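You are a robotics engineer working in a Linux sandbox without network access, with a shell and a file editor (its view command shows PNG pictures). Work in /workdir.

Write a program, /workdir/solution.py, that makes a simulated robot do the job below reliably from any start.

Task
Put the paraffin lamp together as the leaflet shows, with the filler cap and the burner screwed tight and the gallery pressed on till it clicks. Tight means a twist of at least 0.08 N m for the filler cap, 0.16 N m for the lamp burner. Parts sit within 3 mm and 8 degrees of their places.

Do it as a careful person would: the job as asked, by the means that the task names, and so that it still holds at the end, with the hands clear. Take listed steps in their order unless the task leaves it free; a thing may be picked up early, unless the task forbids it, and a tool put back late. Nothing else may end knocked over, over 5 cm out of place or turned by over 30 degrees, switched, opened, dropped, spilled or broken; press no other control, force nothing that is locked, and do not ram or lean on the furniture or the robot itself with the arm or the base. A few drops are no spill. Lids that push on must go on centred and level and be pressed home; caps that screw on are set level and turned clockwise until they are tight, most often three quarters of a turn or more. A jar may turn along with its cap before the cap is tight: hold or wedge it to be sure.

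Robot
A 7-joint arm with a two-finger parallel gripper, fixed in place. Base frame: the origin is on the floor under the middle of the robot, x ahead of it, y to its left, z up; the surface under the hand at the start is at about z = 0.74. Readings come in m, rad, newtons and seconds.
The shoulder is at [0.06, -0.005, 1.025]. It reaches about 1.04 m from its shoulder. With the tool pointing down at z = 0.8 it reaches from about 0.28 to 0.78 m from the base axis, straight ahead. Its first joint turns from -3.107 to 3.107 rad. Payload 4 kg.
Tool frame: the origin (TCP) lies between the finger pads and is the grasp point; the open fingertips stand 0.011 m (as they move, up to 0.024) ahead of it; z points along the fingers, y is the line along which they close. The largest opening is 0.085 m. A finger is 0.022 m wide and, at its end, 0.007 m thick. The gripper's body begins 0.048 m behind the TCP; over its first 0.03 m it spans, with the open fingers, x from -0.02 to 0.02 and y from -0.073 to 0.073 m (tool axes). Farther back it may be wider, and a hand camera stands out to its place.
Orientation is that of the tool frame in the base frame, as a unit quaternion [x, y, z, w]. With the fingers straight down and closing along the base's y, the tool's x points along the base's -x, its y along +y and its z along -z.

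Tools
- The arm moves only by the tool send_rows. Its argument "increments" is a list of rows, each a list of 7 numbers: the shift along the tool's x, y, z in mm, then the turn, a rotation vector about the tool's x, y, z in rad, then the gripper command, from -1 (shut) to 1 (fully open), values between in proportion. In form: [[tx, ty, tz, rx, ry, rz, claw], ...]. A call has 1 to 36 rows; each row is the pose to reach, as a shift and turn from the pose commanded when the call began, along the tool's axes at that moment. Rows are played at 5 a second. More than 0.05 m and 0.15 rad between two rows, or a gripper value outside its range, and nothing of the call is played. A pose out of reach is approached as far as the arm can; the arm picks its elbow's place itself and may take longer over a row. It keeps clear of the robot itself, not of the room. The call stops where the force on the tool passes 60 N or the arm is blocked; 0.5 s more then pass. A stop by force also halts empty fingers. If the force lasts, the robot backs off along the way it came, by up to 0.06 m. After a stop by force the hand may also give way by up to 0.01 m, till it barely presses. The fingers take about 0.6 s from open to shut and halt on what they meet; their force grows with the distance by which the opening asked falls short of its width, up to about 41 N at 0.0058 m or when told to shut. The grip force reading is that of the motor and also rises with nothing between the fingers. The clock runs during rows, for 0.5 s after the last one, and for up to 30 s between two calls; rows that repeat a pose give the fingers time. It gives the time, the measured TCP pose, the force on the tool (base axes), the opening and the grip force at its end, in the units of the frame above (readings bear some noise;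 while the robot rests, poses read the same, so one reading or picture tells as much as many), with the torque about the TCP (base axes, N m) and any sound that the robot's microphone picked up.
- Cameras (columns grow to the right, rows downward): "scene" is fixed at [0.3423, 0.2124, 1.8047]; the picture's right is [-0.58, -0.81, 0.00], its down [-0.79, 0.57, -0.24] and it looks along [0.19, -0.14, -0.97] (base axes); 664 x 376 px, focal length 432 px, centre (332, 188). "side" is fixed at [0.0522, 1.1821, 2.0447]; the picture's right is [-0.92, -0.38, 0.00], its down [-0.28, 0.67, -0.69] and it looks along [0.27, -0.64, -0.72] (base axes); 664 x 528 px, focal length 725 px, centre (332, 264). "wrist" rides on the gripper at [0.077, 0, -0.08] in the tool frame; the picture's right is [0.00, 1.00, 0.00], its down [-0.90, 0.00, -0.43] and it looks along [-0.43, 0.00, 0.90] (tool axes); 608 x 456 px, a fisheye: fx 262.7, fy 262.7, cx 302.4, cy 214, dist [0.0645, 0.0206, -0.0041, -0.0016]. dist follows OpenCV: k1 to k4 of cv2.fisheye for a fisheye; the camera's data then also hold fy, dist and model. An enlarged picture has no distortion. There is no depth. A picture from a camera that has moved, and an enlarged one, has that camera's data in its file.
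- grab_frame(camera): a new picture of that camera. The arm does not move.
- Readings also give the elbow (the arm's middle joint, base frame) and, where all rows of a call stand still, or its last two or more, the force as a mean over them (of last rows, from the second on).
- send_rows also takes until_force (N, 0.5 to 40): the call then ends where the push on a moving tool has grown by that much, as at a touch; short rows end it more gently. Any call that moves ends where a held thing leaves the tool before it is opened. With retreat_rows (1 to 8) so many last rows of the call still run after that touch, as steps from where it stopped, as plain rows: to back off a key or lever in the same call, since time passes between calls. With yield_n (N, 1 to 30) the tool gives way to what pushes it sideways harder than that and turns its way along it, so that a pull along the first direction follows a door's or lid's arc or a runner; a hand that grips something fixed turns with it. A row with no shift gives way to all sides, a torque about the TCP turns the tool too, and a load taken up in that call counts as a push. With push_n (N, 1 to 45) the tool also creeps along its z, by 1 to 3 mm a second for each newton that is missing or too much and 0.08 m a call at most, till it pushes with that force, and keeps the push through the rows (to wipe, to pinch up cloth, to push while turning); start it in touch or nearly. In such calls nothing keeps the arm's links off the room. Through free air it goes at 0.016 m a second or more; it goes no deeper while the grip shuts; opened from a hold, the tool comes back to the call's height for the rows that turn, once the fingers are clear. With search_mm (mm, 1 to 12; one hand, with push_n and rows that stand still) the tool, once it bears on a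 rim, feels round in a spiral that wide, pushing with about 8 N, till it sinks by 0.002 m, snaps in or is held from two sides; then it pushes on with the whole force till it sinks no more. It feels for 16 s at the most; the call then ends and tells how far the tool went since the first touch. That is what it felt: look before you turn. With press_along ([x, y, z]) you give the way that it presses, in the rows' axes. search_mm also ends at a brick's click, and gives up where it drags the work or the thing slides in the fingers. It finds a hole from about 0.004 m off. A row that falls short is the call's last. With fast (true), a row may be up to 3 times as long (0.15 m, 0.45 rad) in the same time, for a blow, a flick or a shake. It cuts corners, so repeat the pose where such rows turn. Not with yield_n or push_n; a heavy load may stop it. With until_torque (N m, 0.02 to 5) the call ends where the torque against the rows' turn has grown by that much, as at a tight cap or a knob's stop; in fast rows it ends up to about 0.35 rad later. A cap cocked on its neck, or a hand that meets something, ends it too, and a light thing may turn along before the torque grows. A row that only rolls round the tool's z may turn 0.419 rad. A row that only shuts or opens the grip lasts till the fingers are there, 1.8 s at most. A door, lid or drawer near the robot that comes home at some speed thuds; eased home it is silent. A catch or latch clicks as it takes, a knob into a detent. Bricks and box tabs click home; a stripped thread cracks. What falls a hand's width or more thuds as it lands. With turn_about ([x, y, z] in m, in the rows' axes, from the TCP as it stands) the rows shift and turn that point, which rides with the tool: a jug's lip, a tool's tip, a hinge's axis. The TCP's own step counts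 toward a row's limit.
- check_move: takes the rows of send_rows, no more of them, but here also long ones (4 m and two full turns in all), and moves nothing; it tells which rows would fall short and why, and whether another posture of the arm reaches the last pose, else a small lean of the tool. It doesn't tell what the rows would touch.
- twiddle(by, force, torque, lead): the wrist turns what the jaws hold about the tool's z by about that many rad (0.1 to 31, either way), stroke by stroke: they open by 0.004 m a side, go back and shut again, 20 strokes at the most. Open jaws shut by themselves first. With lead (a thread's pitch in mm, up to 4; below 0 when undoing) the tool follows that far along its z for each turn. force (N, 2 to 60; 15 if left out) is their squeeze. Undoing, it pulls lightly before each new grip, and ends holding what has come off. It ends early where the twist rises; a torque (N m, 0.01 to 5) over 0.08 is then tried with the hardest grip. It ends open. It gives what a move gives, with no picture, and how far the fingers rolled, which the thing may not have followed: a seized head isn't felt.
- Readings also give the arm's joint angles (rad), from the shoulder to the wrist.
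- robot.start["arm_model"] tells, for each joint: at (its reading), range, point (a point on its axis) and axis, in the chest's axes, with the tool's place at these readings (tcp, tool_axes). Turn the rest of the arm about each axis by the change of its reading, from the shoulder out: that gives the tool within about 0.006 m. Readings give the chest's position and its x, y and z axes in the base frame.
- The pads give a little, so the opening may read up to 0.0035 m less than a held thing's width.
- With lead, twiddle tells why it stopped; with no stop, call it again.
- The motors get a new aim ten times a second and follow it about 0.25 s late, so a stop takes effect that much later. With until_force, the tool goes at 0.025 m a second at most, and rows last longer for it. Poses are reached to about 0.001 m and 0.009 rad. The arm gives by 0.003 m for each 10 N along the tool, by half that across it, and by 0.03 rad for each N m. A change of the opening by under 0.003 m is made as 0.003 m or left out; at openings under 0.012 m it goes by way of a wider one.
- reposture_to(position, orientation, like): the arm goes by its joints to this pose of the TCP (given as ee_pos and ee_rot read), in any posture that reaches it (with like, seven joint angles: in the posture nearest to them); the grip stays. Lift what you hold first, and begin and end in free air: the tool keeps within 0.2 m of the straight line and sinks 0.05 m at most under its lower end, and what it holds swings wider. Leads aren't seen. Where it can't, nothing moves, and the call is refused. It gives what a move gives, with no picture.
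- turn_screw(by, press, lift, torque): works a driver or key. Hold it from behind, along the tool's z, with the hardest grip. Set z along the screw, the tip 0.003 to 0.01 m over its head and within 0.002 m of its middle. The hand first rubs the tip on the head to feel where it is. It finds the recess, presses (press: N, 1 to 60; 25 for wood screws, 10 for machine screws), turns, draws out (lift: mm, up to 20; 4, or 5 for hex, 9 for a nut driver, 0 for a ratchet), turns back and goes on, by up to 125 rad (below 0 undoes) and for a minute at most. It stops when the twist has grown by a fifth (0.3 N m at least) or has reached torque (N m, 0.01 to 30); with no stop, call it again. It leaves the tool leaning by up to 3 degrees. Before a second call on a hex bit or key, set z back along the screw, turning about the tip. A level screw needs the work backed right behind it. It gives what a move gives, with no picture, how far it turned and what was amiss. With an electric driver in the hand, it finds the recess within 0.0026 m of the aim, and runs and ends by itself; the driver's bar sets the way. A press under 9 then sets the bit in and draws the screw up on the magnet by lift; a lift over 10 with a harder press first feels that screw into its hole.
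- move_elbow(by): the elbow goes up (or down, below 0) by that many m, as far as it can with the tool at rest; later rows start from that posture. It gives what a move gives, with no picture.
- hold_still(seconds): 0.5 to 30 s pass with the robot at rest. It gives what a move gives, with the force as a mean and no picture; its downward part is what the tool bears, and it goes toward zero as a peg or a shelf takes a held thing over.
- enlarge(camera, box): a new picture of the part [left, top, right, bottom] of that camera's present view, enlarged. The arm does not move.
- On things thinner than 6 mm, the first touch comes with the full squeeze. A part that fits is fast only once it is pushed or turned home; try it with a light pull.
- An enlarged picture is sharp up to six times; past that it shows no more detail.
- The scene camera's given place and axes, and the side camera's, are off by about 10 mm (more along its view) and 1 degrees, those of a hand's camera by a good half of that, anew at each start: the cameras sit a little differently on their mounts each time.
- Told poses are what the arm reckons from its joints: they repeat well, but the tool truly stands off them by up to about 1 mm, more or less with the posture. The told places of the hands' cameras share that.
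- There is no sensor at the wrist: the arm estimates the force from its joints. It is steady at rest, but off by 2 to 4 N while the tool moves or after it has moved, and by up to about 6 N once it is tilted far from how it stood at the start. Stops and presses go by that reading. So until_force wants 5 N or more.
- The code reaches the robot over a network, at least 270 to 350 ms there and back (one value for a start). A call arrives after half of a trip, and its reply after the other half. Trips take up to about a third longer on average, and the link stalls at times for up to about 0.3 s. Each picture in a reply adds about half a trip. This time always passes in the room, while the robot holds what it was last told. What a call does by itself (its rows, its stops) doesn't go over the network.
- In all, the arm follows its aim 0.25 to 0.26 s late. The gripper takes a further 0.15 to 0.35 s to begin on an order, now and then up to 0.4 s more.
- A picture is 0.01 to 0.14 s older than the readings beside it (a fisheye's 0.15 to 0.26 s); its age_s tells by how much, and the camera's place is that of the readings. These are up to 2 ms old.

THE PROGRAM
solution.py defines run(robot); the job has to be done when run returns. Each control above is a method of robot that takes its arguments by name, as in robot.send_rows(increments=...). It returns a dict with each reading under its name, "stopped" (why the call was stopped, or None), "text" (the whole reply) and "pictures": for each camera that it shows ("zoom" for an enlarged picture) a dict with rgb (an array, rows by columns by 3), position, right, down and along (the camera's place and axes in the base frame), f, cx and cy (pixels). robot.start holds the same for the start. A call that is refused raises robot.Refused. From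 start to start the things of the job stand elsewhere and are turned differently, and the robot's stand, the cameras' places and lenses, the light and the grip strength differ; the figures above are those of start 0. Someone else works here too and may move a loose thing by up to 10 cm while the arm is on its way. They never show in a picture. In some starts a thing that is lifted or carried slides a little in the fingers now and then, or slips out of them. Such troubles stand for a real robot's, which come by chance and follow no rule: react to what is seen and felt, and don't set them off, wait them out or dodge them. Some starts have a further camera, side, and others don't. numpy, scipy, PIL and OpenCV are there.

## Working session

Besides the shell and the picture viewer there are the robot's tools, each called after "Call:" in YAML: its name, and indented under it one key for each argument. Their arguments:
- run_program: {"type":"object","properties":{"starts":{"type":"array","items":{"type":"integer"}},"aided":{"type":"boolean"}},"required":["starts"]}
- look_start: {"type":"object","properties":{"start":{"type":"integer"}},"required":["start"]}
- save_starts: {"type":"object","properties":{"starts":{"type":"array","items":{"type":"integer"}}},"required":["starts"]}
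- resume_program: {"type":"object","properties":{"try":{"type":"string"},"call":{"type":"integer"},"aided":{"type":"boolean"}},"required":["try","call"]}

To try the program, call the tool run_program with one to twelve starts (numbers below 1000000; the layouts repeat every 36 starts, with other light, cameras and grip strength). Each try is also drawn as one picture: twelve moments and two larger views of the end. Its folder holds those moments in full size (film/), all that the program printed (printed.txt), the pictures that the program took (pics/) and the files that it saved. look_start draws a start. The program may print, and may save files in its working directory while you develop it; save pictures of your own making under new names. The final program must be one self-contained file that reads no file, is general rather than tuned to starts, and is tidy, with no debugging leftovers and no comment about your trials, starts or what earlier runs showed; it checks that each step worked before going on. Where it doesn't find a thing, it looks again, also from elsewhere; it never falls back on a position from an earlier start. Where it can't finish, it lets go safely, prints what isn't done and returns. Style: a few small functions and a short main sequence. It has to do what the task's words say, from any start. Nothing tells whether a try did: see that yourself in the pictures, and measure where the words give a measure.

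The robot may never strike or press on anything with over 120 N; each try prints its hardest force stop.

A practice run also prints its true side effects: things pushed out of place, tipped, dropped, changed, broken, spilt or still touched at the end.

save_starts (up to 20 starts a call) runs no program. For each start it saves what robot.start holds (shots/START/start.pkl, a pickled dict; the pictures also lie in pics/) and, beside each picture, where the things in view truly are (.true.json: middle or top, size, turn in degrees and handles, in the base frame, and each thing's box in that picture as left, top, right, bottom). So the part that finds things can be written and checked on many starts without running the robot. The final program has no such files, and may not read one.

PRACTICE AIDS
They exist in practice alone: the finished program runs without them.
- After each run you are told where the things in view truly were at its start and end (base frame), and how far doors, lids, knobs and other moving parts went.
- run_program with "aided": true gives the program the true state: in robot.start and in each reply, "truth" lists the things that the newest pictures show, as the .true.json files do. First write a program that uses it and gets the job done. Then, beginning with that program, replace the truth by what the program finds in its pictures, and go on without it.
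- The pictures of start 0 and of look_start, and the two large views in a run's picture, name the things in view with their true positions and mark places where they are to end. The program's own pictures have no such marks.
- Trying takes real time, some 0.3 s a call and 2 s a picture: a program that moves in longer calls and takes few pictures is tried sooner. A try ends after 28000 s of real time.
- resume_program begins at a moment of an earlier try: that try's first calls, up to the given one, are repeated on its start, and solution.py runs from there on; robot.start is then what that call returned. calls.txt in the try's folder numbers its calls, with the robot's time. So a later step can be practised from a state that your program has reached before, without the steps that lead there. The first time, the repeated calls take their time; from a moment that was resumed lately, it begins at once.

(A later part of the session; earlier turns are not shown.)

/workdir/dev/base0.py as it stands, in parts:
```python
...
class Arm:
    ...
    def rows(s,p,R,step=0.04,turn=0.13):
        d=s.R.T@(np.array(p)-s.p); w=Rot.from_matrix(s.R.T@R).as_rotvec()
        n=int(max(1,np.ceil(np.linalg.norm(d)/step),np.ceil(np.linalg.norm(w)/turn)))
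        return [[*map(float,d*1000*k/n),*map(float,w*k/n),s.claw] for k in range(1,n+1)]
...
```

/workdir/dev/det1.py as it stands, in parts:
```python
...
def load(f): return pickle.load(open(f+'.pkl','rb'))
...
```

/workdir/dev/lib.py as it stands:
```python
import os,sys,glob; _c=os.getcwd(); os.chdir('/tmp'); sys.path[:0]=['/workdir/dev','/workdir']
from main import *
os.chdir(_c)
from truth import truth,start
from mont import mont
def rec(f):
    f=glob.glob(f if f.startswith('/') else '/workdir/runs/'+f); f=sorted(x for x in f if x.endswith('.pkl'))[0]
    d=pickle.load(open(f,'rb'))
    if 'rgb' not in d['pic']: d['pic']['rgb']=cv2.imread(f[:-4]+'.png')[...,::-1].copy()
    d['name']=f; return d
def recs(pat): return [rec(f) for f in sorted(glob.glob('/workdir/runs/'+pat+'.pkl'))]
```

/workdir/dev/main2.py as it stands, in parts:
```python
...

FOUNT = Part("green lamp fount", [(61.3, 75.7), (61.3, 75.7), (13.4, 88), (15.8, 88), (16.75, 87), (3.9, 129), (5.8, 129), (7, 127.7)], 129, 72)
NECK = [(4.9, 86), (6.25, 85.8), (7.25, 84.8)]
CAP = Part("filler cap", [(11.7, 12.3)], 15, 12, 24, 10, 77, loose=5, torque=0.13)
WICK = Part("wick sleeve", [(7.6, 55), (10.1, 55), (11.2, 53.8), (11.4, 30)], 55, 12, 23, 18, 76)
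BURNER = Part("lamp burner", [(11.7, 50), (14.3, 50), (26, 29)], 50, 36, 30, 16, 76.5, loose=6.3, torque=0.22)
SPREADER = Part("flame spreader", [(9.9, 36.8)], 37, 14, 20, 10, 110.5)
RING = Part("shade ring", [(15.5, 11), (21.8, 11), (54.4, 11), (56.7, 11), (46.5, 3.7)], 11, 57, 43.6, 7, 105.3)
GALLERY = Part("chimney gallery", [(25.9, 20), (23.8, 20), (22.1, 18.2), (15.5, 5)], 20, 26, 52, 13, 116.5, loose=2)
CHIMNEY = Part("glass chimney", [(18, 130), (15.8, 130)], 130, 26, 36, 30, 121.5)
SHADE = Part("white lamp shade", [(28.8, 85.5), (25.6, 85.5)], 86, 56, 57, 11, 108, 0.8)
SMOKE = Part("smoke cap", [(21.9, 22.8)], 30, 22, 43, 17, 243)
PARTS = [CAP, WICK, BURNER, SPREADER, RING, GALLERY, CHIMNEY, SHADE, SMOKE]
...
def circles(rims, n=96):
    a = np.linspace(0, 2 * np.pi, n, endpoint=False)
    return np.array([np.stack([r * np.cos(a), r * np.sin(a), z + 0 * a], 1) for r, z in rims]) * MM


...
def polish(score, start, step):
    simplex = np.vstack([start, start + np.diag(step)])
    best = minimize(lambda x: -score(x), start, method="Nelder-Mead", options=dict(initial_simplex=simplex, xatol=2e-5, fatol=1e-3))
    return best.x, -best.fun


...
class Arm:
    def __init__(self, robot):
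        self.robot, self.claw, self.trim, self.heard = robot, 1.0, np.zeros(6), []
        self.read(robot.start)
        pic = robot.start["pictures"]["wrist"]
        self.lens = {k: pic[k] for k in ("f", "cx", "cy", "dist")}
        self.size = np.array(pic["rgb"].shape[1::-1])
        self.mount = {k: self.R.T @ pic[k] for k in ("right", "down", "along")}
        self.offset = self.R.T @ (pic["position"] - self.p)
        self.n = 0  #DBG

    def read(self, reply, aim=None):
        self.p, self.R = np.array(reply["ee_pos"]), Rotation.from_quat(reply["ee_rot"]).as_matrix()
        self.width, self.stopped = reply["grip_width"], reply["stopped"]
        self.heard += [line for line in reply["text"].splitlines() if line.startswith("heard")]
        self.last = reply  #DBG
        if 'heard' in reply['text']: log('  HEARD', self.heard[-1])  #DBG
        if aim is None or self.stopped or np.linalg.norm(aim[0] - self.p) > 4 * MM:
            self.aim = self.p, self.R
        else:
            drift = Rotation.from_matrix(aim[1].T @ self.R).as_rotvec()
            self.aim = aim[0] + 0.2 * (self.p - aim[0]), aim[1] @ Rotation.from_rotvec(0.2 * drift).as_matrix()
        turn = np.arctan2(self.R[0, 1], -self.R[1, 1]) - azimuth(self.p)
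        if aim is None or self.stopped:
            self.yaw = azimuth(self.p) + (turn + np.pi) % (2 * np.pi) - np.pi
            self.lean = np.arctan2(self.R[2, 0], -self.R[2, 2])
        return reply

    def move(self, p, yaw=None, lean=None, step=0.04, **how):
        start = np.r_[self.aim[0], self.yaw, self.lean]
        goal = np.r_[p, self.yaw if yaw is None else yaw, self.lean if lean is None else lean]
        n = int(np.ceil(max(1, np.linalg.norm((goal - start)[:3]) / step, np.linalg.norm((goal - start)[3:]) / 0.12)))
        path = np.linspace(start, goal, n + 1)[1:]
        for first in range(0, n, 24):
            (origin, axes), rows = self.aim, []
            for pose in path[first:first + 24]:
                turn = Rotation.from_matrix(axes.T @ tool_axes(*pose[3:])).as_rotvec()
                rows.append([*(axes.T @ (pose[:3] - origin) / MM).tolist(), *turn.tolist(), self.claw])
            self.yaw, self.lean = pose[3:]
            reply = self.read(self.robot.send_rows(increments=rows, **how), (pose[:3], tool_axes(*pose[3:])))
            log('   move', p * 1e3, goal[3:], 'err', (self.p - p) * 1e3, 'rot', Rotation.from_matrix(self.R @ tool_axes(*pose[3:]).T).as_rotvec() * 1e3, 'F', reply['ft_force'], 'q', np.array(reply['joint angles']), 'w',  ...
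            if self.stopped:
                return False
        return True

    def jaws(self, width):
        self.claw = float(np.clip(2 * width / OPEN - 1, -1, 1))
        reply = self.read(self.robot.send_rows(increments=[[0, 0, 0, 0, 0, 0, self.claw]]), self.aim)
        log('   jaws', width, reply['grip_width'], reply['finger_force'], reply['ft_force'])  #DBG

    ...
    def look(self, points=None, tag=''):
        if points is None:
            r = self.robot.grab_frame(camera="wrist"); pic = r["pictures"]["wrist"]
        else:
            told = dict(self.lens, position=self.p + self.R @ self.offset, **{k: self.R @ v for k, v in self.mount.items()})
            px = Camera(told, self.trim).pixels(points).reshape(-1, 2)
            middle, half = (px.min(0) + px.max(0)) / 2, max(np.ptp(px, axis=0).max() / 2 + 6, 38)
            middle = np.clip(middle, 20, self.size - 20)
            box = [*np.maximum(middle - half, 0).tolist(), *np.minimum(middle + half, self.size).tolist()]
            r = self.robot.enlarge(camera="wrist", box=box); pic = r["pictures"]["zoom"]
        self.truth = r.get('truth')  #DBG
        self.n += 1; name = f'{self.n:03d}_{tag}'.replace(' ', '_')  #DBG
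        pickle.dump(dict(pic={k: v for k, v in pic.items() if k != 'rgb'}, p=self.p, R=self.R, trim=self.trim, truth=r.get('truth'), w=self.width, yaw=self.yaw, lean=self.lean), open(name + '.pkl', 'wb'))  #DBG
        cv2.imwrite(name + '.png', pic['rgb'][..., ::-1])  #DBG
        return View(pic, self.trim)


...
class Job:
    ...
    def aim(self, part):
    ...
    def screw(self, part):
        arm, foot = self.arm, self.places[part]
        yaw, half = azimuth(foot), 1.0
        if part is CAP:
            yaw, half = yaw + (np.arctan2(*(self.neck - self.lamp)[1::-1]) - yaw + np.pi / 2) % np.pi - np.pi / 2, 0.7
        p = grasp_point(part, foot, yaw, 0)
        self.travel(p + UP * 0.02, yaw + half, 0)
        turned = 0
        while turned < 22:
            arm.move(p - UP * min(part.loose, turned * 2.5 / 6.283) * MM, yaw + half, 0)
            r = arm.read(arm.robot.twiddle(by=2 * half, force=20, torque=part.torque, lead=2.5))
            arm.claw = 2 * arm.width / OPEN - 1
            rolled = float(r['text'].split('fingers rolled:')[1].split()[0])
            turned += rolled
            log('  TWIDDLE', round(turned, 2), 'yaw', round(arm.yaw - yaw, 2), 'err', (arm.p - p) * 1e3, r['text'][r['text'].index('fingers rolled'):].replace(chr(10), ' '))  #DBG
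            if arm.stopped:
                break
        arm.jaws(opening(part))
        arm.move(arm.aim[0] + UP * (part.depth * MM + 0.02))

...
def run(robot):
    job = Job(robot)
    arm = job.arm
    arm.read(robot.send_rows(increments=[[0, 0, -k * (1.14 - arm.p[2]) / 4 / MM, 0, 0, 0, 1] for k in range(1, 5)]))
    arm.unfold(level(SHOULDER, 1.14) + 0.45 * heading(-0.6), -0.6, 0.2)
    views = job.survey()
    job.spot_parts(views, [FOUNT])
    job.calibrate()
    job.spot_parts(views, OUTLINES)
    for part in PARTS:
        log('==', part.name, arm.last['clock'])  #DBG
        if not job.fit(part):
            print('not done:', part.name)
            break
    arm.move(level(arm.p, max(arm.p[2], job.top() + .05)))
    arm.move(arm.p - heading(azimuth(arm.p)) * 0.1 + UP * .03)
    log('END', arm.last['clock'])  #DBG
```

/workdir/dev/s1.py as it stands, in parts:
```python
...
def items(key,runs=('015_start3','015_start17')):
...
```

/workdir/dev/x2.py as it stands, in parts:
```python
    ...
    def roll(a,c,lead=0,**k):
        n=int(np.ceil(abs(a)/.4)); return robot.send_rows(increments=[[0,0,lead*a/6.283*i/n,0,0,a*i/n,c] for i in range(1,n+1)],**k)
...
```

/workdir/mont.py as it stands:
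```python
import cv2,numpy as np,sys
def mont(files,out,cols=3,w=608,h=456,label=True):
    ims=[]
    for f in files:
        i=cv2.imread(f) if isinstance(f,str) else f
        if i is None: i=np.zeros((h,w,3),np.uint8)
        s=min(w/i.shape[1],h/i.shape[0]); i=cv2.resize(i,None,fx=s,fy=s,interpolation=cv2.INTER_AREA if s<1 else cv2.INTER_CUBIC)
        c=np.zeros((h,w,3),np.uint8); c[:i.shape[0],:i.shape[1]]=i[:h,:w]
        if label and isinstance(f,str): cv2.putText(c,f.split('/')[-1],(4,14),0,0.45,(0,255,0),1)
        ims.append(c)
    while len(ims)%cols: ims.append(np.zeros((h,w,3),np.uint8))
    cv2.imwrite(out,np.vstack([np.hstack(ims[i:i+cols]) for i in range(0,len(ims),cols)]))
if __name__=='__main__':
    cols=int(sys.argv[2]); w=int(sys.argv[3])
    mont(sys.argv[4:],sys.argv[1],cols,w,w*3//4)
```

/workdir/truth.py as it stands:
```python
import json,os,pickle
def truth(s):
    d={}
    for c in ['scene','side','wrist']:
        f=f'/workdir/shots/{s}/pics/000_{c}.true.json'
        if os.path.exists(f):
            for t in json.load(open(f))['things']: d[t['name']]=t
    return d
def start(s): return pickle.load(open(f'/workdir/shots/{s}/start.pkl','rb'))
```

View /workdir/v/a.png

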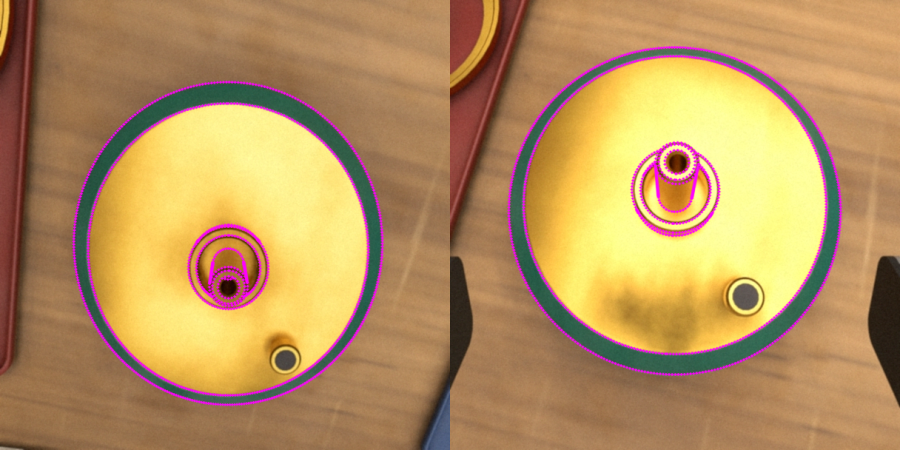

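```bash
cd /workdir/dev; cp main.py main2.py; sed -i 's/^from main import/from main2 import/' lib.py; cat > main.py <<'E'
"""Assemble the paraffin lamp, guided by the wrist camera.

Every part is a solid of revolution, so its pose is found by laying its rims and silhouette over
the edges in a picture. Part sizes are in mm, everything else in m and rad.
"""
from dataclasses import dataclass, field
from itertools import product

import cv2
import numpy as np
from scipy.optimize import least_squares, minimize
from scipy.spatial.transform import Rotation
import pickle, time  #DBG
np.set_printoptions(precision=2, suppress=True, linewidth=200)  #DBG
LOG = open('log.txt', 'w')  #DBG
def log(*a): print(*[round(x, 2) if isinstance(x, float) else x for x in a], file=LOG, flush=True)  #DBG

MM = 1e-3
UP = np.array([0, 0, 1.0])
TABLE = 0.74
SHOULDER = np.array([0.06, 0, 1.025])
WRIST_REACH, WRIST_TO_TCP = 0.695, 0.31
OPEN = 0.085
LENS = np.array([0.077, 0, -0.08])
LENS_AXES = np.array([[0, 1, 0], [-0.902, 0, -0.432], [-0.432, 0, 0.902]])
SURE = 1.6


@dataclass(eq=False)
class Part:
    name: str
    profile: list
    marks: list
    width: float = 0
    depth: float = 0
    seat: float = 0
    loose: float = 0
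    torque: float = 0
    lean: float = 0

    def __post_init__(self):
        self.profile = np.array(self.profile, float)
        self.radius, self.height = self.profile.max(0) * MM
        self.width, self.depth, self.seat, self.loose = np.array([self.width, self.depth, self.seat, self.loose]) * MM
        section = cv2.fillPoly(np.zeros((1400, 800), np.uint8), [np.int32(self.profile * 10 + [0, 10])], 1)
        self.section = cv2.erode(section, np.ones((5, 5)))


FOUNT = Part("fount", [(0, 0), (60, 0), (69.8, 43), (69.6, 67.5), (61.3, 73), (61.3, 75.7), (16.7, 76), (16.8, 87.3), (15.8, 88), (13.5, 88), (13.5, 76), (6.9, 76), (6.9, 127.8), (5.8, 129), (3.9, 129), (3.9, 90), (0, 90)], [(61.3, 72), (69.6, 64)])
NECK = Part("filler neck", [(4.9, 76), (7.25, 76), (7.25, 84.8), (6.25, 86), (4.9, 86)], [])
CAP = Part("filler cap", [(0, 0), (11.8, 0), (11.7, 12.2), (9.5, 13.8), (5.5, 14.7), (0, 15)], [(11.8, 9)], 24, 10, 77, 4.5, 0.13)
WICK = Part("wick sleeve", [(7.6, 0), (11.4, 0), (11.4, 30), (11.2, 30), (11.2, 53.8), (10, 55), (7.6, 55)], [(7.6, 55), (11.3, 54)], 23, 18, 76)
BURNER = Part("lamp burner", [(17, 0), (21.4, 0), (21.4, 16.3), (26.1, 16.3), (26, 28.2), (15, 28.2), (15, 48.8), (14, 50), (12.1, 50), (12.1, 12), (17, 12)], [(12.1, 50), (15, 49), (26, 29)], 30, 16, 76.5, 5.8, 0.22)
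SPREADER = Part("flame spreader", [(0, 0), (2.3, 0), (2.5, 17), (7, 17), (7.2, 34.2), (9.9, 34.2), (9.9, 36.1), (0, 36.1)], [(9.9, 39.8)], 20, 10, 110.5)
RING = Part("shade ring", [(15.6, 0), (56, 0), (56.7, 11), (54.4, 11), (53.4, 9.8), (53.2, 3.7), (46.7, 3.7), (46.7, 0), (21.8, 0), (21.8, 11.8), (15.6, 11.8)], [(15.6, 12), (21.8, 12), (56.7, 11), (46.7, 3.7)], 43.6, 7.5, 105)
GALLERY = Part("chimney gallery", [(15.8, 0), (25.9, 0), (25.9, 20), (23.9, 20), (22.1, 18.1), (22.1, 5), (15.5, 5)], [(25.9, 20), (15.5, 5), (22.5, 19)], 52, 13, 116.5, 1.6)
CHIMNEY = Part("glass chimney", [(19, 0), (21, 0), (21, 22), (25.5, 38), (25.5, 47), (18, 68), (18, 130), (15.8, 130), (15.8, 68), (23, 47), (23, 38), (19, 22)], [(18, 130), (15.8, 130)], 36, 30, 121.5)
SHADE = Part("white lamp shade", [(49, 0), (52, 0), (56.5, 28), (49.5, 50), (28.8, 75), (28.8, 85.5), (25.5, 85.8), (26, 73.2), (47, 49), (53.5, 28)], [(25.6, 85.5), (56.5, 28)], 57, 11, 108, lean=0.8)
SMOKE = Part("smoke cap", [(0, 0), (14, 0), (14, 9.4), (19.8, 9.4), (19.8, 21.9), (21.6, 21.9), (21.9, 22.8), (17, 26.5), (9, 29), (0, 30)], [(21.9, 22.8)], 43, 17, 243)
PARTS = [CAP, WICK, BURNER, SPREADER, RING, GALLERY, CHIMNEY, SHADE, SMOKE]


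# ---------------------------------------------------------------- geometry

def unit(v):
    return v / np.linalg.norm(v, axis=-1, keepdims=True)


def heading(yaw):
    return np.array([np.cos(yaw), np.sin(yaw), 0])


def azimuth(p, origin=SHOULDER):
    return np.arctan2(p[1] - origin[1], p[0] - origin[0])


def level(p, z):
    return np.r_[p[:2], z]


def apart(p, q):
    return np.linalg.norm((p - q)[..., :2], axis=-1)


def tool_axes(yaw, lean):
    """Fingers down and the camera toward `yaw`, then tipped that way by `lean`."""
    return Rotation.from_euler("yz", [-lean, yaw]).as_matrix() @ np.diag([1.0, -1, -1])


def fingertip(width):
    """How far the fingertips stand ahead of the TCP at this opening."""
    return np.sqrt(0.0568 ** 2 - (width / 2 - 0.00544) ** 2) - 0.03203


@dataclass(eq=False)
class Body:
    """A part in a pose: the middle of its foot, and axes whose z runs up through it."""
    part: Part
    foot: np.ndarray
    axes: np.ndarray = field(default_factory=lambda: np.eye(3))

    @property
    def top(self):
        return self.foot + self.axes[:, 2] * self.part.height

    def moved(self, shift, turn=np.eye(3)):
        return Body(self.part, shift + turn @ self.foot, turn @ self.axes)

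    def hull(self, margin):
        rims = [(r * MM + margin) * heading(a) + UP * z * MM for r, z in self.part.profile for a in np.arange(12) * np.pi / 6]
        return self.foot + np.array(rims) @ self.axes.T

    def contains(self, points):
        x, y, z = np.moveaxis(np.float32((points - self.foot) @ self.axes * 1e4), -1, 0)
        return cv2.remap(self.part.section, np.hypot(x, y), z + 10, cv2.INTER_NEAREST) > 0

    def edges(self, eye):
        """Short strokes (pairs of points) along the sharp rims and the silhouette, seen from `eye`."""
        x, y, height = (eye - self.foot) @ self.axes / MM
        distance, corners = np.hypot(x, y), self.part.profile
        sides = np.roll(corners, -1, 0) - corners
        normals = unit(sides[:, ::-1] * [1, -1])
        spacing, strokes = 0.7 + corners.max() / 60, []
        for (r, z), side, before, after in zip(corners, sides, np.roll(normals, 1, 0), normals):
            a = np.linspace(0, 2 * np.pi, int(2 * np.pi * r / spacing), endpoint=False)
            first, second = (n[0] * (distance * np.cos(a) - r) + n[1] * (height - z) > 0 for n in (before, after))
            strokes += [[(r, z, t), (r, z, t + 0.01)] for t in a[(first != second) | first & (before @ after < 0.8)]]
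            graze = (r - after[1] * (height - z) / after[0]) / distance if after[0] > 0.01 else 1
            if abs(graze) < 1:
                along = np.arange(0.3, np.hypot(*side), spacing) / np.hypot(*side)
                strokes += [[(*((r, z) + t * side), way * np.arccos(graze)) for t in (u, u + 0.01)] for u in along for way in (-1, 1)]
        r, z, a = np.moveaxis(np.array(strokes), -1, 0)
        a = a + np.arctan2(y, x)
        return self.foot + np.stack([r * np.cos(a), r * np.sin(a), z], -1) @ self.axes.T * MM


# ---------------------------------------------------------------- vision

def edge_field(rgb, blur):
    """Edge strength, as a vector at twice the edge's angle so that its polarity drops out."""
    img = cv2.GaussianBlur(rgb.astype(np.float32), (0, 0), blur)
    gx, gy = cv2.Sobel(img, -1, 1, 0) / 8, cv2.Sobel(img, -1, 0, 1) / 8
    xx, yy, xy = (gx * gx).sum(2), (gy * gy).sum(2), (gx * gy).sum(2)
    return np.dstack([xx - yy, 2 * xy]) / (xx + yy + 1)[..., None] ** 0.75


def sample(img, pixels):
    return cv2.remap(img, np.float32(pixels), None, cv2.INTER_LINEAR)


class View:
    """A wrist picture, with the hand's pose and opening when it was taken."""

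    def __init__(self, picture, arm):
        self.picture, self.p, self.R, self.width = picture, arm.p, arm.R, arm.width
        self.size = np.array(picture["rgb"].shape[1::-1])
        self.edges = edge_field(picture["rgb"], 1.0)
        self.correct(arm.trim)

    def correct(self, trim):
        self.eye = self.p + self.R @ (LENS + trim[:3])
        self.axes = Rotation.from_rotvec(trim[3:]).as_matrix() @ LENS_AXES @ self.R.T

    def pixels(self, points):
        d, lens = (points - self.eye) @ self.axes.T, self.picture
        if "dist" in lens:
            r = np.hypot(d[..., 0], d[..., 1]) + 1e-9
            t = np.arctan2(r, d[..., 2])
            scale = t * np.polyval([*lens["dist"][::-1], 1], t * t) / r
        else:
            scale = 1 / np.maximum(d[..., 2], MM)
        return d[..., :2] * scale[..., None] * lens["f"] + [lens["cx"], lens["cy"]]

    def in_hand(self, points):
        x, y, z = np.moveaxis((points - self.p) @ self.R, -1, 0)
        y, z = abs(y) - self.width / 2, z - fingertip(self.width)
        finger = (abs(x) < 0.0115) & (z < MM) & (y > -0.3 * MM) & (y < 0.009 - z / 3)
        return finger | (abs(x) < 0.02) & (z < -0.042) & (y < 0.04) & ((y > -0.01) | (z < -0.062))

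    def outline(self, bodies, others=()):
        """The strokes of `bodies` that nothing hides, and their directions in the picture."""
        strokes = np.concatenate([body.edges(self.eye) for body in bodies])
        rays = self.eye - strokes[:, :1]
        rays = strokes[:, :1] + unit(rays) * np.arange(0.6 * MM, np.linalg.norm(rays, axis=2).min(), 0.8 * MM)[:, None]
        hidden = np.any([self.in_hand(rays)] + [body.contains(rays) for body in [*bodies, *others]], (0, 2))
        pixels = self.pixels(strokes)
        shown = ~hidden & (pixels[:, 0] > 0).all(1) & (pixels[:, 0] < self.size).all(1)
        a, b = unit(pixels[shown, 1] - pixels[shown, 0]).T
        return strokes[shown, 0], np.stack([b * b - a * a, -2 * a * b], 1)

    def rim_map(self, rims, grid, cell):
        """For each grid point, how well level circles (radius, height) about it lie on edges."""
        total = 0
        for r, z in rims:
            e = edge_field(sample(self.picture["rgb"], self.pixels(grid + UP * z * MM)), 0.7)
            n = int(r * MM / cell) + 2
            y, x = np.mgrid[-n:n + 1, -n:n + 1]
            ring, a = np.maximum(0, 1 - abs(np.hypot(x, y) - r * MM / cell)), 2 * np.arctan2(y, x)
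            total += (cv2.filter2D(e[..., 0], -1, ring * np.cos(a)) + cv2.filter2D(e[..., 1], -1, ring * np.sin(a))) / ring.sum()
        return total / len(rims)


def match(views, bodies, reach, others=(), step=0.9):
    """Shift and tilt `bodies` as one till their outline lies on the pictures' edges.

    `reach` is how far to search along the first body's x, y and z (mm) and about its x and y
    (degrees); 0 keeps that fixed. Gives the first body's new pose and the mean edge strength.
    """
    body = bodies[0]
    lever = max(body.part.height, body.part.radius)
    reach = np.r_[reach[:3], np.radians(reach[3:]) * lever / MM]
    free = np.eye(5)[reach > 0]
    outlines = [(view, *view.outline(bodies, others)) for view in views]
    outlines = [o for o in outlines if len(o[1]) > 20]
    if not outlines:
        return body, 0

    def motion(x):
        x = x @ free * MM
        turn = Rotation.from_rotvec(x[:, 3:] / lever @ body.axes.T[:2]).as_matrix()
        return body.top + x[:, :3] @ body.axes.T - turn @ body.top, turn

    def support(x, fields, count):
        (shift, turn), total = motion(x), 0
        for (view, points, ways), edges in zip(outlines, fields):
            some = np.s_[::1 + len(points) // count]
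            pixels = view.pixels(points[some] @ turn.transpose(0, 2, 1) + shift[:, None])
            total += (sample(edges, pixels) * ways[some]).sum(2).mean(1)
        return total / len(outlines)

    def polish(x):
        simplex = np.vstack([x, x + 0.3 * np.eye(len(x))])
        return minimize(lambda x: -support(x[None], sharp, 900)[0], x, method="Nelder-Mead", options=dict(initial_simplex=simplex, xatol=0.02, fatol=0.002))

    sharp = [view.edges for view, *_ in outlines]
    soft = [cv2.GaussianBlur(v.edges, (0, 0), 0.4 * step * MM * v.picture["f"] / np.linalg.norm(body.top - v.eye)) for v, *_ in outlines]
    grid = np.array(list(product(*[np.arange(-(r // step), r // step + 1) * step for r in reach[reach > 0]])))
    scores = np.concatenate([support(batch, soft, 200) for batch in np.array_split(grid, 1 + len(grid) // 1000)])
    best = min((polish(x) for x in (grid[scores.argmax()], 0 * grid[0])), key=lambda result: result.fun)
    shift, turn = motion(best.x[None])
    return body.moved(shift[0], turn[0]), -best.fun


def table_map(views, rims, grid, cell):
    """Rim support over the whole table, each view counting where it looks steeply down."""
    total = weights = 0
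    for view in views:
        coarse = grid[::4, ::4] + UP * rims[0][1] * MM
        u, v = np.moveaxis(view.pixels(coarse), -1, 0)
        weight = np.exp(-(apart(coarse, view.eye) / 0.25) ** 2) * (12 < v) * (v < 262) * (abs(u - 304) < 270)
        weight = cv2.resize(weight, grid.shape[1::-1])
        weight *= weight > 0.15
        x, y, w, h = cv2.boundingRect(np.uint8(weight > 0))
        box, score = np.s_[max(0, y - 50):y + h + 50, max(0, x - 50):x + w + 50], np.zeros_like(weight)
        score[box] = view.rim_map(rims, grid[box], cell)
        total, weights = total + weight * score, weights + weight
    return total / (weights + 0.3)


def spot(views, part, table, taken):
    """The likeliest place where `part` stands, away from the `taken` (centre, radius) circles."""
    cell = 1.4 * MM
    x, y = np.meshgrid(np.arange(0.26, 1.04, cell), np.arange(-0.7, 0.7, cell))
    grid = np.dstack([x, y, 0 * x + table + 3 * MM])
    score, found = table_map(views, part.marks, grid, cell), []
    for centre, radius in taken:
        score[apart(grid, centre) < radius] = 0
    for _ in range(12 if part is CHIMNEY else 4):
        body = Body(part, grid.reshape(-1, 3)[score.argmax()])
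        nearest = sorted(views, key=lambda view: np.linalg.norm(view.pixels(body.top) - (304, 150)))[:3]
        found.append(match(nearest, [body], (2, 2, 3, 0, 0)))
        score[apart(grid, body.foot) < 0.015] = 0
    log('  spot', part.name, max(found, key=lambda f: f[1])[0].foot * 1e3, np.array([f[1] for f in found]))  #DBG
    return max(found, key=lambda f: f[1])[0]


# ---------------------------------------------------------------- arm

def overreach(p, yaw, lean):
    return np.linalg.norm(p - WRIST_TO_TCP * tool_axes(yaw, lean)[:, 2] - SHOULDER) - WRIST_REACH


def within_reach(p, yaw, lean):
    while overreach(p, yaw, lean) > 0.015:
        p = p - 0.005 * heading(azimuth(p))
    return p


def opening(part):
    return part.width + 0.014


def grasp_point(body, yaw, lean):
    part, R = body.part, tool_axes(yaw, lean)
    edge = 0.0077 * min(1, lean / 0.8)
    return body.top + UP * ((0.011 - edge) * np.sin(lean) - part.depth) + edge * R[:, 0] - fingertip(part.width) * R[:, 2]


def clearance(p, R, width, bodies):
    """The least gap between the hand, taken as a set of balls, and the bodies, taken as posts."""
    half, tip = width / 2 / MM, fingertip(width) / MM
    fingers = [(0, s * y, z, r) for s in (-1, 1) for y, z, r in ((half + 2, tip - 12, 12), (half + 18, tip - 50, 16), (half / 2 + 32, -55, 20))]
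    balls = np.array(fingers + [(0, 0, -70, 24), (0, 0, -110, 45), (0, 0, -170, 50), (0, 0, -240, 50), (82, 0, -92, 24), (55, 0, -150, 45), (-48, 0, -120, 24)]) * MM
    centres = p + balls[:, :3] @ R.T
    posts = [(b.foot + b.axes[:, 2] * z * MM, r * MM) for b in bodies for r, z in b.part.profile]
    return min((np.hypot(np.maximum(0, apart(centres, top) - r), np.maximum(0, centres[:, 2] - top[2])) - balls[:, 3]).min() for top, r in posts)


def choose_pose(body, leans, others):
    """The yaw and lean for holding `body` that keep clear of the `others` and within reach."""
    def merit(pose):
        p = grasp_point(body, *pose)
        gap = clearance(p, tool_axes(*pose), opening(body.part), others)
        strain = max(0, overreach(p, *pose), overreach(p + UP * 0.05, *pose))
        return min(gap, 0.02) / 0.01 - strain / 0.004 - 0.2 * abs(pose[0] - azimuth(body.foot)) - pose[1]

    return max(product(azimuth(body.foot) + np.arange(-2.4, 2.41, 0.2), leans), key=merit)


class Arm:
    """Moves and pictures in the base frame. Rows count from the commanded pose, kept in `aim`."""

    def __init__(self, robot):
        self.robot, self.claw, self.trim = robot, 1.0, np.zeros(6)
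        self.read(robot.start)
        self.n = 0  #DBG

    def read(self, reply, aim=None):
        self.p, self.R = np.array(reply["ee_pos"]), Rotation.from_quat(reply["ee_rot"]).as_matrix()
        self.width, self.stopped = reply["grip_width"], reply["stopped"]
        self.last = reply  #DBG
        if 'heard' in reply['text']: log('  HEARD', [l for l in reply['text'].splitlines() if 'heard' in l])  #DBG
        if aim is None or self.stopped or np.linalg.norm(aim[0] - self.p) > 4 * MM:
            self.aim = self.p, self.R
        else:
            drift = Rotation.from_matrix(aim[1].T @ self.R).as_rotvec()
            self.aim = aim[0] + 0.1 * (self.p - aim[0]), aim[1] @ Rotation.from_rotvec(0.1 * drift).as_matrix()
        if aim is None or self.stopped:
            turn = np.arctan2(self.R[0, 1], -self.R[1, 1]) - azimuth(self.p)
            self.yaw = azimuth(self.p) + (turn + np.pi) % (2 * np.pi) - np.pi
            self.lean = np.arctan2(self.R[2, 0], -self.R[2, 2])
        return reply

    def move(self, p, yaw=None, lean=None, step=0.04, **how):
        """Go straight to a pose; false if the robot stopped on the way."""
        start = np.r_[self.aim[0], self.yaw, self.lean]
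        goal = np.r_[p, self.yaw if yaw is None else yaw, self.lean if lean is None else lean]
        count = int(np.ceil(max(1, np.linalg.norm((goal - start)[:3]) / step, np.linalg.norm((goal - start)[3:]) / 0.12)))
        path = np.linspace(start, goal, count + 1)[1:]
        for first in range(0, count, 24):
            (origin, axes), rows = self.aim, []
            for pose in path[first:first + 24]:
                turn = Rotation.from_matrix(axes.T @ tool_axes(*pose[3:])).as_rotvec()
                rows.append([*(axes.T @ (pose[:3] - origin) / MM).tolist(), *turn.tolist(), self.claw])
            self.yaw, self.lean = pose[3:]
            self.read(self.robot.send_rows(increments=rows, **how), (pose[:3], tool_axes(*pose[3:])))
            log('   move', p * 1e3, goal[3:], 'err', (self.p - p) * 1e3, 'rot', Rotation.from_matrix(self.R @ tool_axes(*pose[3:]).T).as_rotvec() * 1e3, 'F', self.last['ft_force'], 'q', np.array(self.last['joint angles']), 'w', self.width * 1e3, (self.stopped or '')[:150], how or '')  #DBG
            if self.stopped:
                return False
        return True

    def rise(self, z):
        for _ in range(3):
            if self.p[2] < z - 0.004:
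                self.move(within_reach(level(self.aim[0], z), self.yaw, self.lean))

    def stay(self, rows=1, **how):
        return self.read(self.robot.send_rows(increments=[[0, 0, 0, 0, 0, 0, self.claw]] * rows, **how), None if how else self.aim)

    def jaws(self, width):
        self.claw = float(np.clip(2 * width / OPEN - 1, -1, 1))
        self.stay()
        log('   jaws', width * 1e3, self.width * 1e3, self.last['finger_force'], self.last['ft_force'])  #DBG

    def unfold(self, p, yaw, lean):
        """Go to a pose by the joints, into the posture with the elbow up."""
        R = tool_axes(yaw, lean)
        turn = azimuth(p - WRIST_TO_TCP * R[:, 2])
        self.read(self.robot.reposture_to(position=p.tolist(), orientation=Rotation.from_matrix(R).as_quat().tolist(), like=[turn, 0.7, 0, 1.3, 0, 1.1 - lean, yaw - turn]))

    def look(self, bodies=(), margin=0.0, tag=''):
        """Settle and take a wrist picture, enlarged round `bodies` if any are given."""
        self.read(self.robot.hold_still(seconds=0.5), self.aim)
        if not bodies:
            r = self.robot.grab_frame(camera="wrist"); picture = r["pictures"]["wrist"]
        else:
            whole = View(self.robot.start["pictures"]["wrist"], self)
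            pixels = whole.pixels(np.concatenate([body.hull(margin) for body in bodies]))
            middle = np.clip((pixels.min(0) + pixels.max(0)) / 2, 20, whole.size - 20)
            half = np.clip(np.ptp(pixels, axis=0).max() / 2 + 6, 38, 220)
            box = np.r_[np.maximum(middle - half, 0), np.minimum(middle + half, whole.size)]
            r = self.robot.enlarge(camera="wrist", box=box.tolist()); picture = r["pictures"]["zoom"]
        self.truth = r.get('truth')  #DBG
        self.n += 1; name = f'{self.n:03d}_{tag}'.replace(' ', '_')  #DBG
        pickle.dump(dict(pic={k: v for k, v in picture.items() if k != 'rgb'}, p=self.p, R=self.R, trim=self.trim, truth=r.get('truth'), w=self.width, yaw=self.yaw, lean=self.lean, bodies=[(b.part.name, b.foot, b.axes) for b in bodies]), open(name + '.pkl', 'wb'))  #DBG
        cv2.imwrite(name + '.png', picture['rgb'][..., ::-1])  #DBG
        return View(picture, self)


def things(tr):  #DBG
    return {t['name'].replace('green lamp ', ''): t for t in (tr['things'] if isinstance(tr, dict) else tr or [])}  #DBG
def tr(arm, part):  #DBG
    t = things(arm.truth).get(part.name)  #DBG
    return f"| true {t['centre']} foot {t['foot_top_z'][0]} yaw {t['yaw']} tilt {t['tilt']}" if t else ''  #DBG
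def tilt(b): return np.degrees(np.arccos(min(1, b.axes[2, 2])))  #DBG


# ---------------------------------------------------------------- the job

class Job:
    def __init__(self, robot):
        self.arm = Arm(robot)
        self.lamp, self.filler = UP * TABLE, np.zeros(3)
        self.fitted, self.loose, self.held = [], {}, None
        self.misses = {part: [] for part in [FOUNT, *PARTS]}

    def home(self, part, rise=0.0):
        return Body(part, self.lamp + (self.filler if part is CAP else 0) + UP * (part.seat + rise))

    def built(self):
        return [self.home(part) for part in [FOUNT, *self.fitted]]

    def top(self):
        return max(body.top[2] for body in self.built())

    def others(self, part):
        return self.built() + [body for body in self.loose.values() if body.part is not part]

    def carried(self):
        return [self.held.moved(self.arm.p, self.arm.R)] if self.held else []

    def travel(self, p, yaw, lean):
        """Go up, across above everything, and down."""
        arm = self.arm
        hang = max([0.03] + [-(tool_axes(yaw, l) @ self.held.foot)[2] for l in (lean, arm.lean) if self.held])
        z = max(self.top(), self.lamp[2] + 0.135) + hang + 0.012
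        arm.rise(z)
        arm.move(within_reach(level(p, max(z, p[2])), yaw, lean), yaw, lean)
        if p[2] < z and not arm.stopped:
            arm.move(p, until_force=10)

    def survey(self):
        views = []
        for radius, lean, turns in ((0.50, 0.25, (-0.8, -0.4, 0, 0.4, 0.8)), (0.68, 0.55, (0.68, 0.34, 0, -0.34, -0.68))):
            for yaw in turns:
                self.travel(level(SHOULDER, 1.08) + radius * heading(yaw), yaw, lean)
                views.append(self.arm.look(tag='survey'))
        return views

    def spot_parts(self, views):
        for view in views:
            view.correct(self.arm.trim)
        taken = [(self.lamp, FOUNT.radius + 0.011)]
        for part in (SHADE, RING, BURNER, GALLERY, SMOKE, WICK, SPREADER, CAP, CHIMNEY):
            if part not in self.fitted:
                self.loose[part] = spot(views, part, self.lamp[2], taken + self.misses[part])
                taken.append((self.loose[part].foot, part.radius + 0.011))

    def calibrate(self, fount):
        """Look at the fount from all round to learn its place and how the camera sits on the hand."""
        arm, yaw, top = self.arm, azimuth(fount.foot), fount.foot + UP * 0.19
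        out, side = heading(yaw), heading(yaw + np.pi / 2)
        poses = [(top + UP * 0.06 - 0.04 * out, 0, 0), (top, 1.9, 0), (top, 0, 0), (top, -1.9, 0), (top - 0.077 * out + 0.05 * side, 0, 0), (top - 0.077 * out - 0.05 * side, 0, 0), (top - 0.05 * out, 0, 0.7)]
        views, seen = [], []
        for p, turn, lean in poses:
            self.travel(p, yaw + turn, lean)
            view = arm.look([fount], 0.02, 'cal')
            fount, score = match([view], [fount], (16, 16, 12, 0, 0), step=1.5)
            log('cal', fount.foot * 1e3, score)  #DBG
            if score < 1.5 * SURE:
                return False
            views.append(view)
            seen.append(view.axes @ (fount.foot + UP * 0.085 - view.eye))

        def misfit(x):
            for view in views:
                view.correct(x[:6])
            gaps = [view.eye + ray @ view.axes - UP * 0.085 - x[6:] for view, ray in zip(views, seen)]
            return np.r_[np.ravel(gaps) / (0.3 * MM), x[:3] / 0.006, x[3:6] / 0.012]

        x = least_squares(misfit, np.r_[arm.trim, fount.foot], x_scale=0.01, loss="soft_l1").x
        log('trim', x * 1e3, 'res', abs(misfit(x)[:-6].reshape(-1, 3).T * .3).max(1), tr(arm, FOUNT))  #DBG
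        if abs(misfit(x)).max() > 6:
            return False
        arm.trim, self.lamp = x[:6], x[6:]
        return self.find_filler(views[0])

    def find_filler(self, view):
        spots = self.lamp + 0.048 * np.array([heading(a) for a in np.arange(0, 2 * np.pi, 0.12)])
        neck, score = max((match([view], [Body(NECK, p)], (3, 3, 0, 0, 0), self.carried()) for p in spots), key=lambda f: f[1])
        self.filler = neck.foot - self.lamp
        log('  neck', self.filler * 1e3, score)  #DBG
        return score > SURE

    def find_all(self):
        for _ in range(3):
            views = self.survey()
            if self.calibrate(spot(views, FOUNT, TABLE, [])):
                self.spot_parts(views)
                return True
        return False

    def find_lamp(self):
        """Measure the lamp's place anew; if it isn't there, search the table for it."""
        arm = self.arm
        view = arm.look(self.built(), 0.01, 'lamp')
        fount, score = match([view], self.built(), (10, 10, 0, 0, 0), self.carried())
        log('  lamp', (fount.foot - self.lamp) * 1e3, score, tr(arm, FOUNT))  #DBG
        if score < SURE:
            self.lamp = level(spot(self.survey(), FOUNT, self.lamp[2], []).foot, self.lamp[2])
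            return False
        self.lamp = fount.foot
        return bool(self.fitted) or self.find_filler(view)

    def pick(self, part):
        arm, body = self.arm, self.loose[part]
        above = Body(part, level(self.home(part).foot, self.top() + 0.015))
        leans = [l for l in np.arange(part.lean, 1.15, 0.1) if overreach(grasp_point(above, azimuth(above.foot), l), azimuth(above.foot), l) < 0.01]
        yaw, lean = choose_pose(body, leans or [1.1], self.others(part))
        log('  pose', yaw - azimuth(body.foot), lean, 'gap', clearance(grasp_point(body, yaw, lean), tool_axes(yaw, lean), opening(part), self.others(part)) * 1e3)  #DBG
        over = body.top + UP * 0.16 - tool_axes(yaw, lean) @ LENS
        self.travel(within_reach(level(over, max(over[2], self.lamp[2] + 0.18)), yaw, lean), yaw, lean)
        views = [arm.look([body], 0.015, part.name + ' over')]
        body, score = match(views, [body], (14, 14, 3, 0, 0), self.built())
        log('  over', body.foot * 1e3, score, tr(arm, part))  #DBG
        if score < SURE:
            self.misses[part].append((self.loose[part].foot, 0.01))
            return False
        arm.jaws(opening(part))
        hover = grasp_point(body, yaw, lean) + UP * (part.depth + 0.015)
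        arm.move(within_reach(level(hover, arm.aim[0][2]), yaw, lean))
        arm.move(hover, until_force=10)
        views.append(arm.look([body], 0.008, part.name + ' hover'))
        body, score = match(views, [body], (4, 4, 6, 0, 0), self.built())
        near, score = match(views[1:], [body], (2, 2, 0, 0, 0), self.built())
        log('  hover', body.foot * 1e3, (near.foot - body.foot) * 1e3, score)  #DBG
        if score < SURE:
            return False
        arm.move(grasp_point(near, yaw, lean), until_force=10)
        body, score = match([arm.look([near], 0.005, part.name + ' last')], [near], (3, 3, 0, 0, 0), self.built())
        log('  last', (body.foot - near.foot) * 1e3, score, 'y', ((body.top - arm.p) @ arm.R)[1] * 1e3, tr(arm, part))  #DBG
        if score < SURE or arm.p[2] > grasp_point(body, yaw, lean)[2] + 0.003:
            return False
        arm.jaws(0)
        if abs(arm.width + MM - part.width) > 3 * MM:
            arm.jaws(opening(part))
            return False
        self.loose[part] = body
        self.held = Body(part, body.foot - arm.p, tool_axes(yaw, 0) * [1, -1, -1]).moved(np.zeros(3), arm.R.T)
        arm.move(arm.aim[0] + UP * 0.035)
        return True

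    def check_hold(self, tag):
        """Measure how the part sits in the fingers now; false if it has gone."""
        arm, part = self.arm, self.held.part
        view = arm.look(self.carried(), 0.009, part.name + tag)
        if arm.width < part.width - 5 * MM:
            log('  LOST', arm.width * 1e3, tr(arm, part)); arm.look(tag='lost'); log(tr(arm, part))  #DBG
            self.held = None
            return False
        body, score = match([view], self.carried(), (7, 0.1, 8, 0.1, 12), self.built(), step=1.1)
        was = self.held  #DBG
        self.held = body.moved(-arm.p).moved(np.zeros(3), arm.R.T)
        log('  hold' + tag, 'top', self.held.top * 1e3, 'd', (self.held.top - was.top) * 1e3, 'tilt', np.degrees(self.held.axes[:, 2] - was.axes[:, 2]), score, 'w', arm.width * 1e3, tr(arm, part))  #DBG
        return True

    def holding_pose(self, foot, yaw):
        """The hand's pose that stands the held part upright on `foot`."""
        lean = np.arctan2(self.held.axes[0, 2], -self.held.axes[2, 2])
        return foot - tool_axes(yaw, lean) @ self.held.foot, yaw, lean

    def lower(self, foot):
        """Feel the held part down onto `foot`; gives how far above that it came to rest."""
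        arm, yaw = self.arm, self.arm.yaw
        if arm.move(*self.holding_pose(foot + UP * 0.003, yaw), step=0.0025, until_force=7):
            arm.move(*self.holding_pose(foot - UP * 0.003, yaw), step=0.0006, until_force=6)
        log('  LOWER', (self.carried()[0].foot - foot) * 1e3, bool(arm.stopped))  #DBG
        return self.carried()[0].foot[2] - foot[2] if self.check_hold(' seated') else np.inf

    def let_go(self):
        arm, part = self.arm, self.held.part
        self.loose[part], self.held = self.carried()[0], None
        arm.jaws(opening(part))
        arm.rise(arm.p[2] + (0.08 if part is SHADE else part.depth + 0.02))

    def insert(self, part):
        arm = self.arm
        for nudge in ((0, 0), (0, 0), (1.2, 0), (-1.2, 0), (0, 1.2), (0, -1.2)):
            goal = self.home(part, part.loose)
            yaw = choose_pose(goal, [max(0, arm.lean)], self.others(part))[0] if part is CAP else azimuth(goal.foot)
            back = 0 if part is SHADE else part.radius + 0.04
            self.travel(*self.holding_pose(level(goal.foot, self.top() + 0.012) - back * heading(yaw), yaw))
            if not self.check_hold(' held'):
                return False
            if not self.find_lamp():
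                continue
            foot = self.home(part, part.loose).foot
            if part is SMOKE:
                chimney, score = match([arm.look([self.home(CHIMNEY)], 0.005, 'chimney top')], [self.home(CHIMNEY)], (4, 4, 0, 0.1, 0.1), self.built()[:-2] + [self.home(SHADE)] + self.carried())
                log('  chimney top', (chimney.top - self.home(CHIMNEY).top) * 1e3, score, tr(arm, CHIMNEY))  #DBG
                foot = level(chimney.top, foot[2])
            foot = foot + np.r_[nudge, 0] * MM
            arm.move(*self.holding_pose(level(foot, self.top() + 0.012), yaw))
            gap = self.lower(foot)
            if not self.held:
                return False
            if gap < 3 * MM:
                self.let_go()
                return True
            log('  BLOCKED', gap * 1e3)  #DBG
        return False

    def sits(self, part, rise):
        """Look whether the part stands in its place, `rise` above its seat."""
        want = self.home(part, rise)
        view = self.arm.look([want], 0.012, part.name + ' done')
        body, score = match([view], [want], (5, 5, 7, 0.1, 0.1), self.built())
        log('  sits', (body.foot - want.foot) * 1e3, 'top', (body.top - want.top) * 1e3, 'tilt', tilt(body), score, tr(self.arm, part), tr(self.arm, FOUNT))  #DBG
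        self.loose[part] = Body(part, level(body.top, want.foot[2]))
        return True

    def screw(self, part):
        arm, body = self.arm, self.loose[part]
        yaw, half = azimuth(body.foot), 1.0
        if part is CAP:
            yaw, half = yaw + (azimuth(body.foot, self.lamp) - yaw + np.pi / 2) % np.pi - np.pi / 2, 0.7
        p = grasp_point(body, yaw, 0)
        self.travel(p + UP * 0.02, yaw + half, 0)
        turned = 0
        while turned < 22:
            arm.move(p - UP * min(part.loose, turned / (2 * np.pi) * 2.5 * MM), yaw + half, 0)
            reply = arm.read(arm.robot.twiddle(by=2 * half, force=20, torque=part.torque, lead=2.5))
            arm.claw = 2 * arm.width / OPEN - 1
            turned += reply["fingers rolled"]
            log('  TWIDDLE', turned, 'yaw', arm.yaw - yaw, 'err', (arm.p - p) * 1e3, arm.stopped)  #DBG
            if arm.stopped:
                break
        arm.jaws(opening(part))
        arm.rise(arm.p[2] + part.depth + 0.02)
        return True

    def press(self, part):
        arm, rim = self.arm, self.loose[part].top
        self.travel(rim + UP * 0.04, azimuth(rim), 0)
        arm.jaws(0.044)
        arm.move(rim + UP * (fingertip(0.044) + 0.003), until_force=10)
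        for push in (12, 18, 24, 30, 36, 42):
            clicked = "heard" in arm.stay(12, push_n=push)["text"]
            log('  PRESS', push, (arm.p - UP * fingertip(.044) - rim) * 1e3, arm.last['ft_force'], arm.width * 1e3)  #DBG
            if clicked:
                break
        arm.rise(rim[2] + 0.045)
        return clicked

    def fit(self, part):
        for _ in range(4):
            if self.pick(part) and self.insert(part) and self.sits(part, part.loose):
                if part.loose and not ((self.screw if part.torque else self.press)(part) and self.sits(part, 0)):
                    return False
                self.fitted.append(part)
                del self.loose[part]
                return True
            if self.held:
                return False
            self.arm.jaws(opening(part))
            self.spot_parts(self.survey())
        return False


def run(robot):
    job = Job(robot)
    arm = job.arm
    arm.rise(1.14)
    arm.unfold(level(SHOULDER, 1.14) + 0.45 * heading(-0.6), -0.6, 0.2)
    if job.find_all():
        for part in PARTS:
            log('==', part.name, arm.last['clock'], time.process_time())  #DBG
            if not job.fit(part):
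                print('not done:', part.name)
                break
    arm.rise(job.top() + 0.06)
    arm.move(arm.p - heading(azimuth(arm.p)) * 0.1 + UP * 0.03)
    log('END', arm.last['clock'], time.process_time())  #DBG
E
grep -n "rolled" /workdir/runs/015_start3/calls.txt | head -3; grep -n "rolled" x*.py | head -3
cat > l3.py <<'E'
import os,sys,glob; _c=os.getcwd(); os.chdir('/tmp'); sys.path[:0]=['/workdir/dev','/workdir']
from main import *
import main
os.chdir(_c)
from truth import truth,start
from mont import mont
from types import SimpleNamespace as NS
BY={p.name:p for p in PARTS+[FOUNT,NECK]}
def rec(f):
    f=glob.glob(f if f.startswith('/') else '/workdir/runs/'+f); f=sorted(x for x in f if x.endswith('.pkl'))[0]
    d=pickle.load(open(f,'rb'))
    if 'rgb' not in d['pic']: d['pic']['rgb']=cv2.imread(f[:-4]+'.png')[...,::-1].copy()
    d['name']=f; return d
def recs(pat): return [rec(f) for f in sorted(glob.glob('/workdir/runs/'+pat+'.pkl'))]
def view_of(d,trim=None): return View(d['pic'],NS(p=d['p'],R=d['R'],width=d.get('w',.085),trim=d['trim'] if trim is None else trim))
def bodies_of(d): return [Body(BY[n],f,a) for n,f,a in d['bodies']]
def draw(v,bodies,others=(),scale=1):
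    im=cv2.resize(v.picture['rgb'][...,::-1].copy(),None,fx=scale,fy=scale,interpolation=cv2.INTER_CUBIC)
    if bodies:
      for p in v.pixels(v.outline(bodies,others)[0]): cv2.circle(im,tuple(np.int32((p+.5)*scale*16-8)),16,(255,0,255),-1,cv2.LINE_AA,4)
    return im
def echo(): main.LOG=sys.stdout
E
cat > t1.py <<'E'
from l3 import *
echo()
for run in sys.argv[1:]:
    tr_=rec(run+'/*cap_over*')['trim']; D=recs(run+'/*survey')[:10]; V=[view_of(d,tr_) for d in D]
    T={}
    for d in D: T.update(things(d['truth']))
    t=time.time(); f=spot(V,FOUNT,.74,[]); taken=[(f.foot,.081)]
    for part in (SHADE, RING, BURNER, GALLERY, SMOKE, WICK, SPREADER, CAP, CHIMNEY):
        b=spot(V,part,.74,taken); taken.append((b.foot,part.radius+.011))
        if part.name in T and apart(b.foot,np.array(T[part.name]['centre']))>.008: print('   WRONG',T[part.name]['centre'])
    print(time.time()-t)
E
python3 t1.py 015_start17 015_start3
```

```text
  spot fount [ 610.59 -161.68  740.41] [5.04 5.17 5.   1.38]
  spot white lamp shade [ 707.88 -454.63  743.62] [5.23 3.59 3.6  1.19]
  spot shade ring [ 591.75 -359.37  744.95] [5.12 2.05 1.75 1.45]
  spot lamp burner [651.31 138.9  744.43] [5.83 3.79 2.33 3.88]
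  spot chimney gallery [731.9  143.38 739.71] [5.26 4.41 4.64 3.16]
  spot smoke cap [731.26  28.07 742.9 ] [5.91 5.25 3.48 1.85]
  spot wick sleeve [652.01  23.19 728.93] [4.57 1.5  4.65 1.94]
   WRONG [0.57, 0.03, 0.771]
  spot flame spreader [573.8   29.3  764.52] [4.5  4.08 3.24 1.71]
   WRONG [0.65, 0.025, 0.765]
  spot filler cap [ 853.31 -323.78  773.42] [3.7  2.07 4.39 1.82]
   WRONG [0.534, 0.24, 0.747]
  spot glass chimney [ 456.66 -537.95  743.11] [0.81 0.6  2.61 0.87 0.72 0.9  0.97 0.69 1.03 1.13 1.   1.23]
20.222092151641846
  spot fount [629.82 130.   738.9 ] [4.78 4.74 4.77 1.46]
  spot white lamp shade [591.23 402.5  743.73] [5.32 3.35 1.94 2.49]
  spot shade ring [707.47 308.02 744.48] [5.03 1.74 1.62 1.33]
  spot lamp burner [ 650.79 -189.01  742.17] [5.49 3.92 3.35 2.36]
  spot chimney gallery [ 570.86 -194.49  741.8 ] [4.73 4.45 3.54 3.48]
  spot smoke cap [570.68 -79.04 743.67] [5.55 4.19 4.16 2.61]
  spot wick sleeve [650.88 -74.47 731.95] [3.91 4.05 2.07 2.9 ]
   WRONG [0.73, -0.08, 0.771]
  spot flame spreader [732.9  -78.95 753.47] [4.22 4.41 3.06 1.69]
   WRONG [0.65, -0.075, 0.765]
  spot filler cap [451.89 256.37 773.82] [3.51 2.1  3.52 1.21]
   WRONG [0.767, -0.297, 0.747]
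  spot glass chimney [703.29 437.69 744.04] [2.53 0.51 0.86 0.79 0.99 0.48 0.91 1.31 0.89 0.64 0.47 1.09]
20.12862491607666
```

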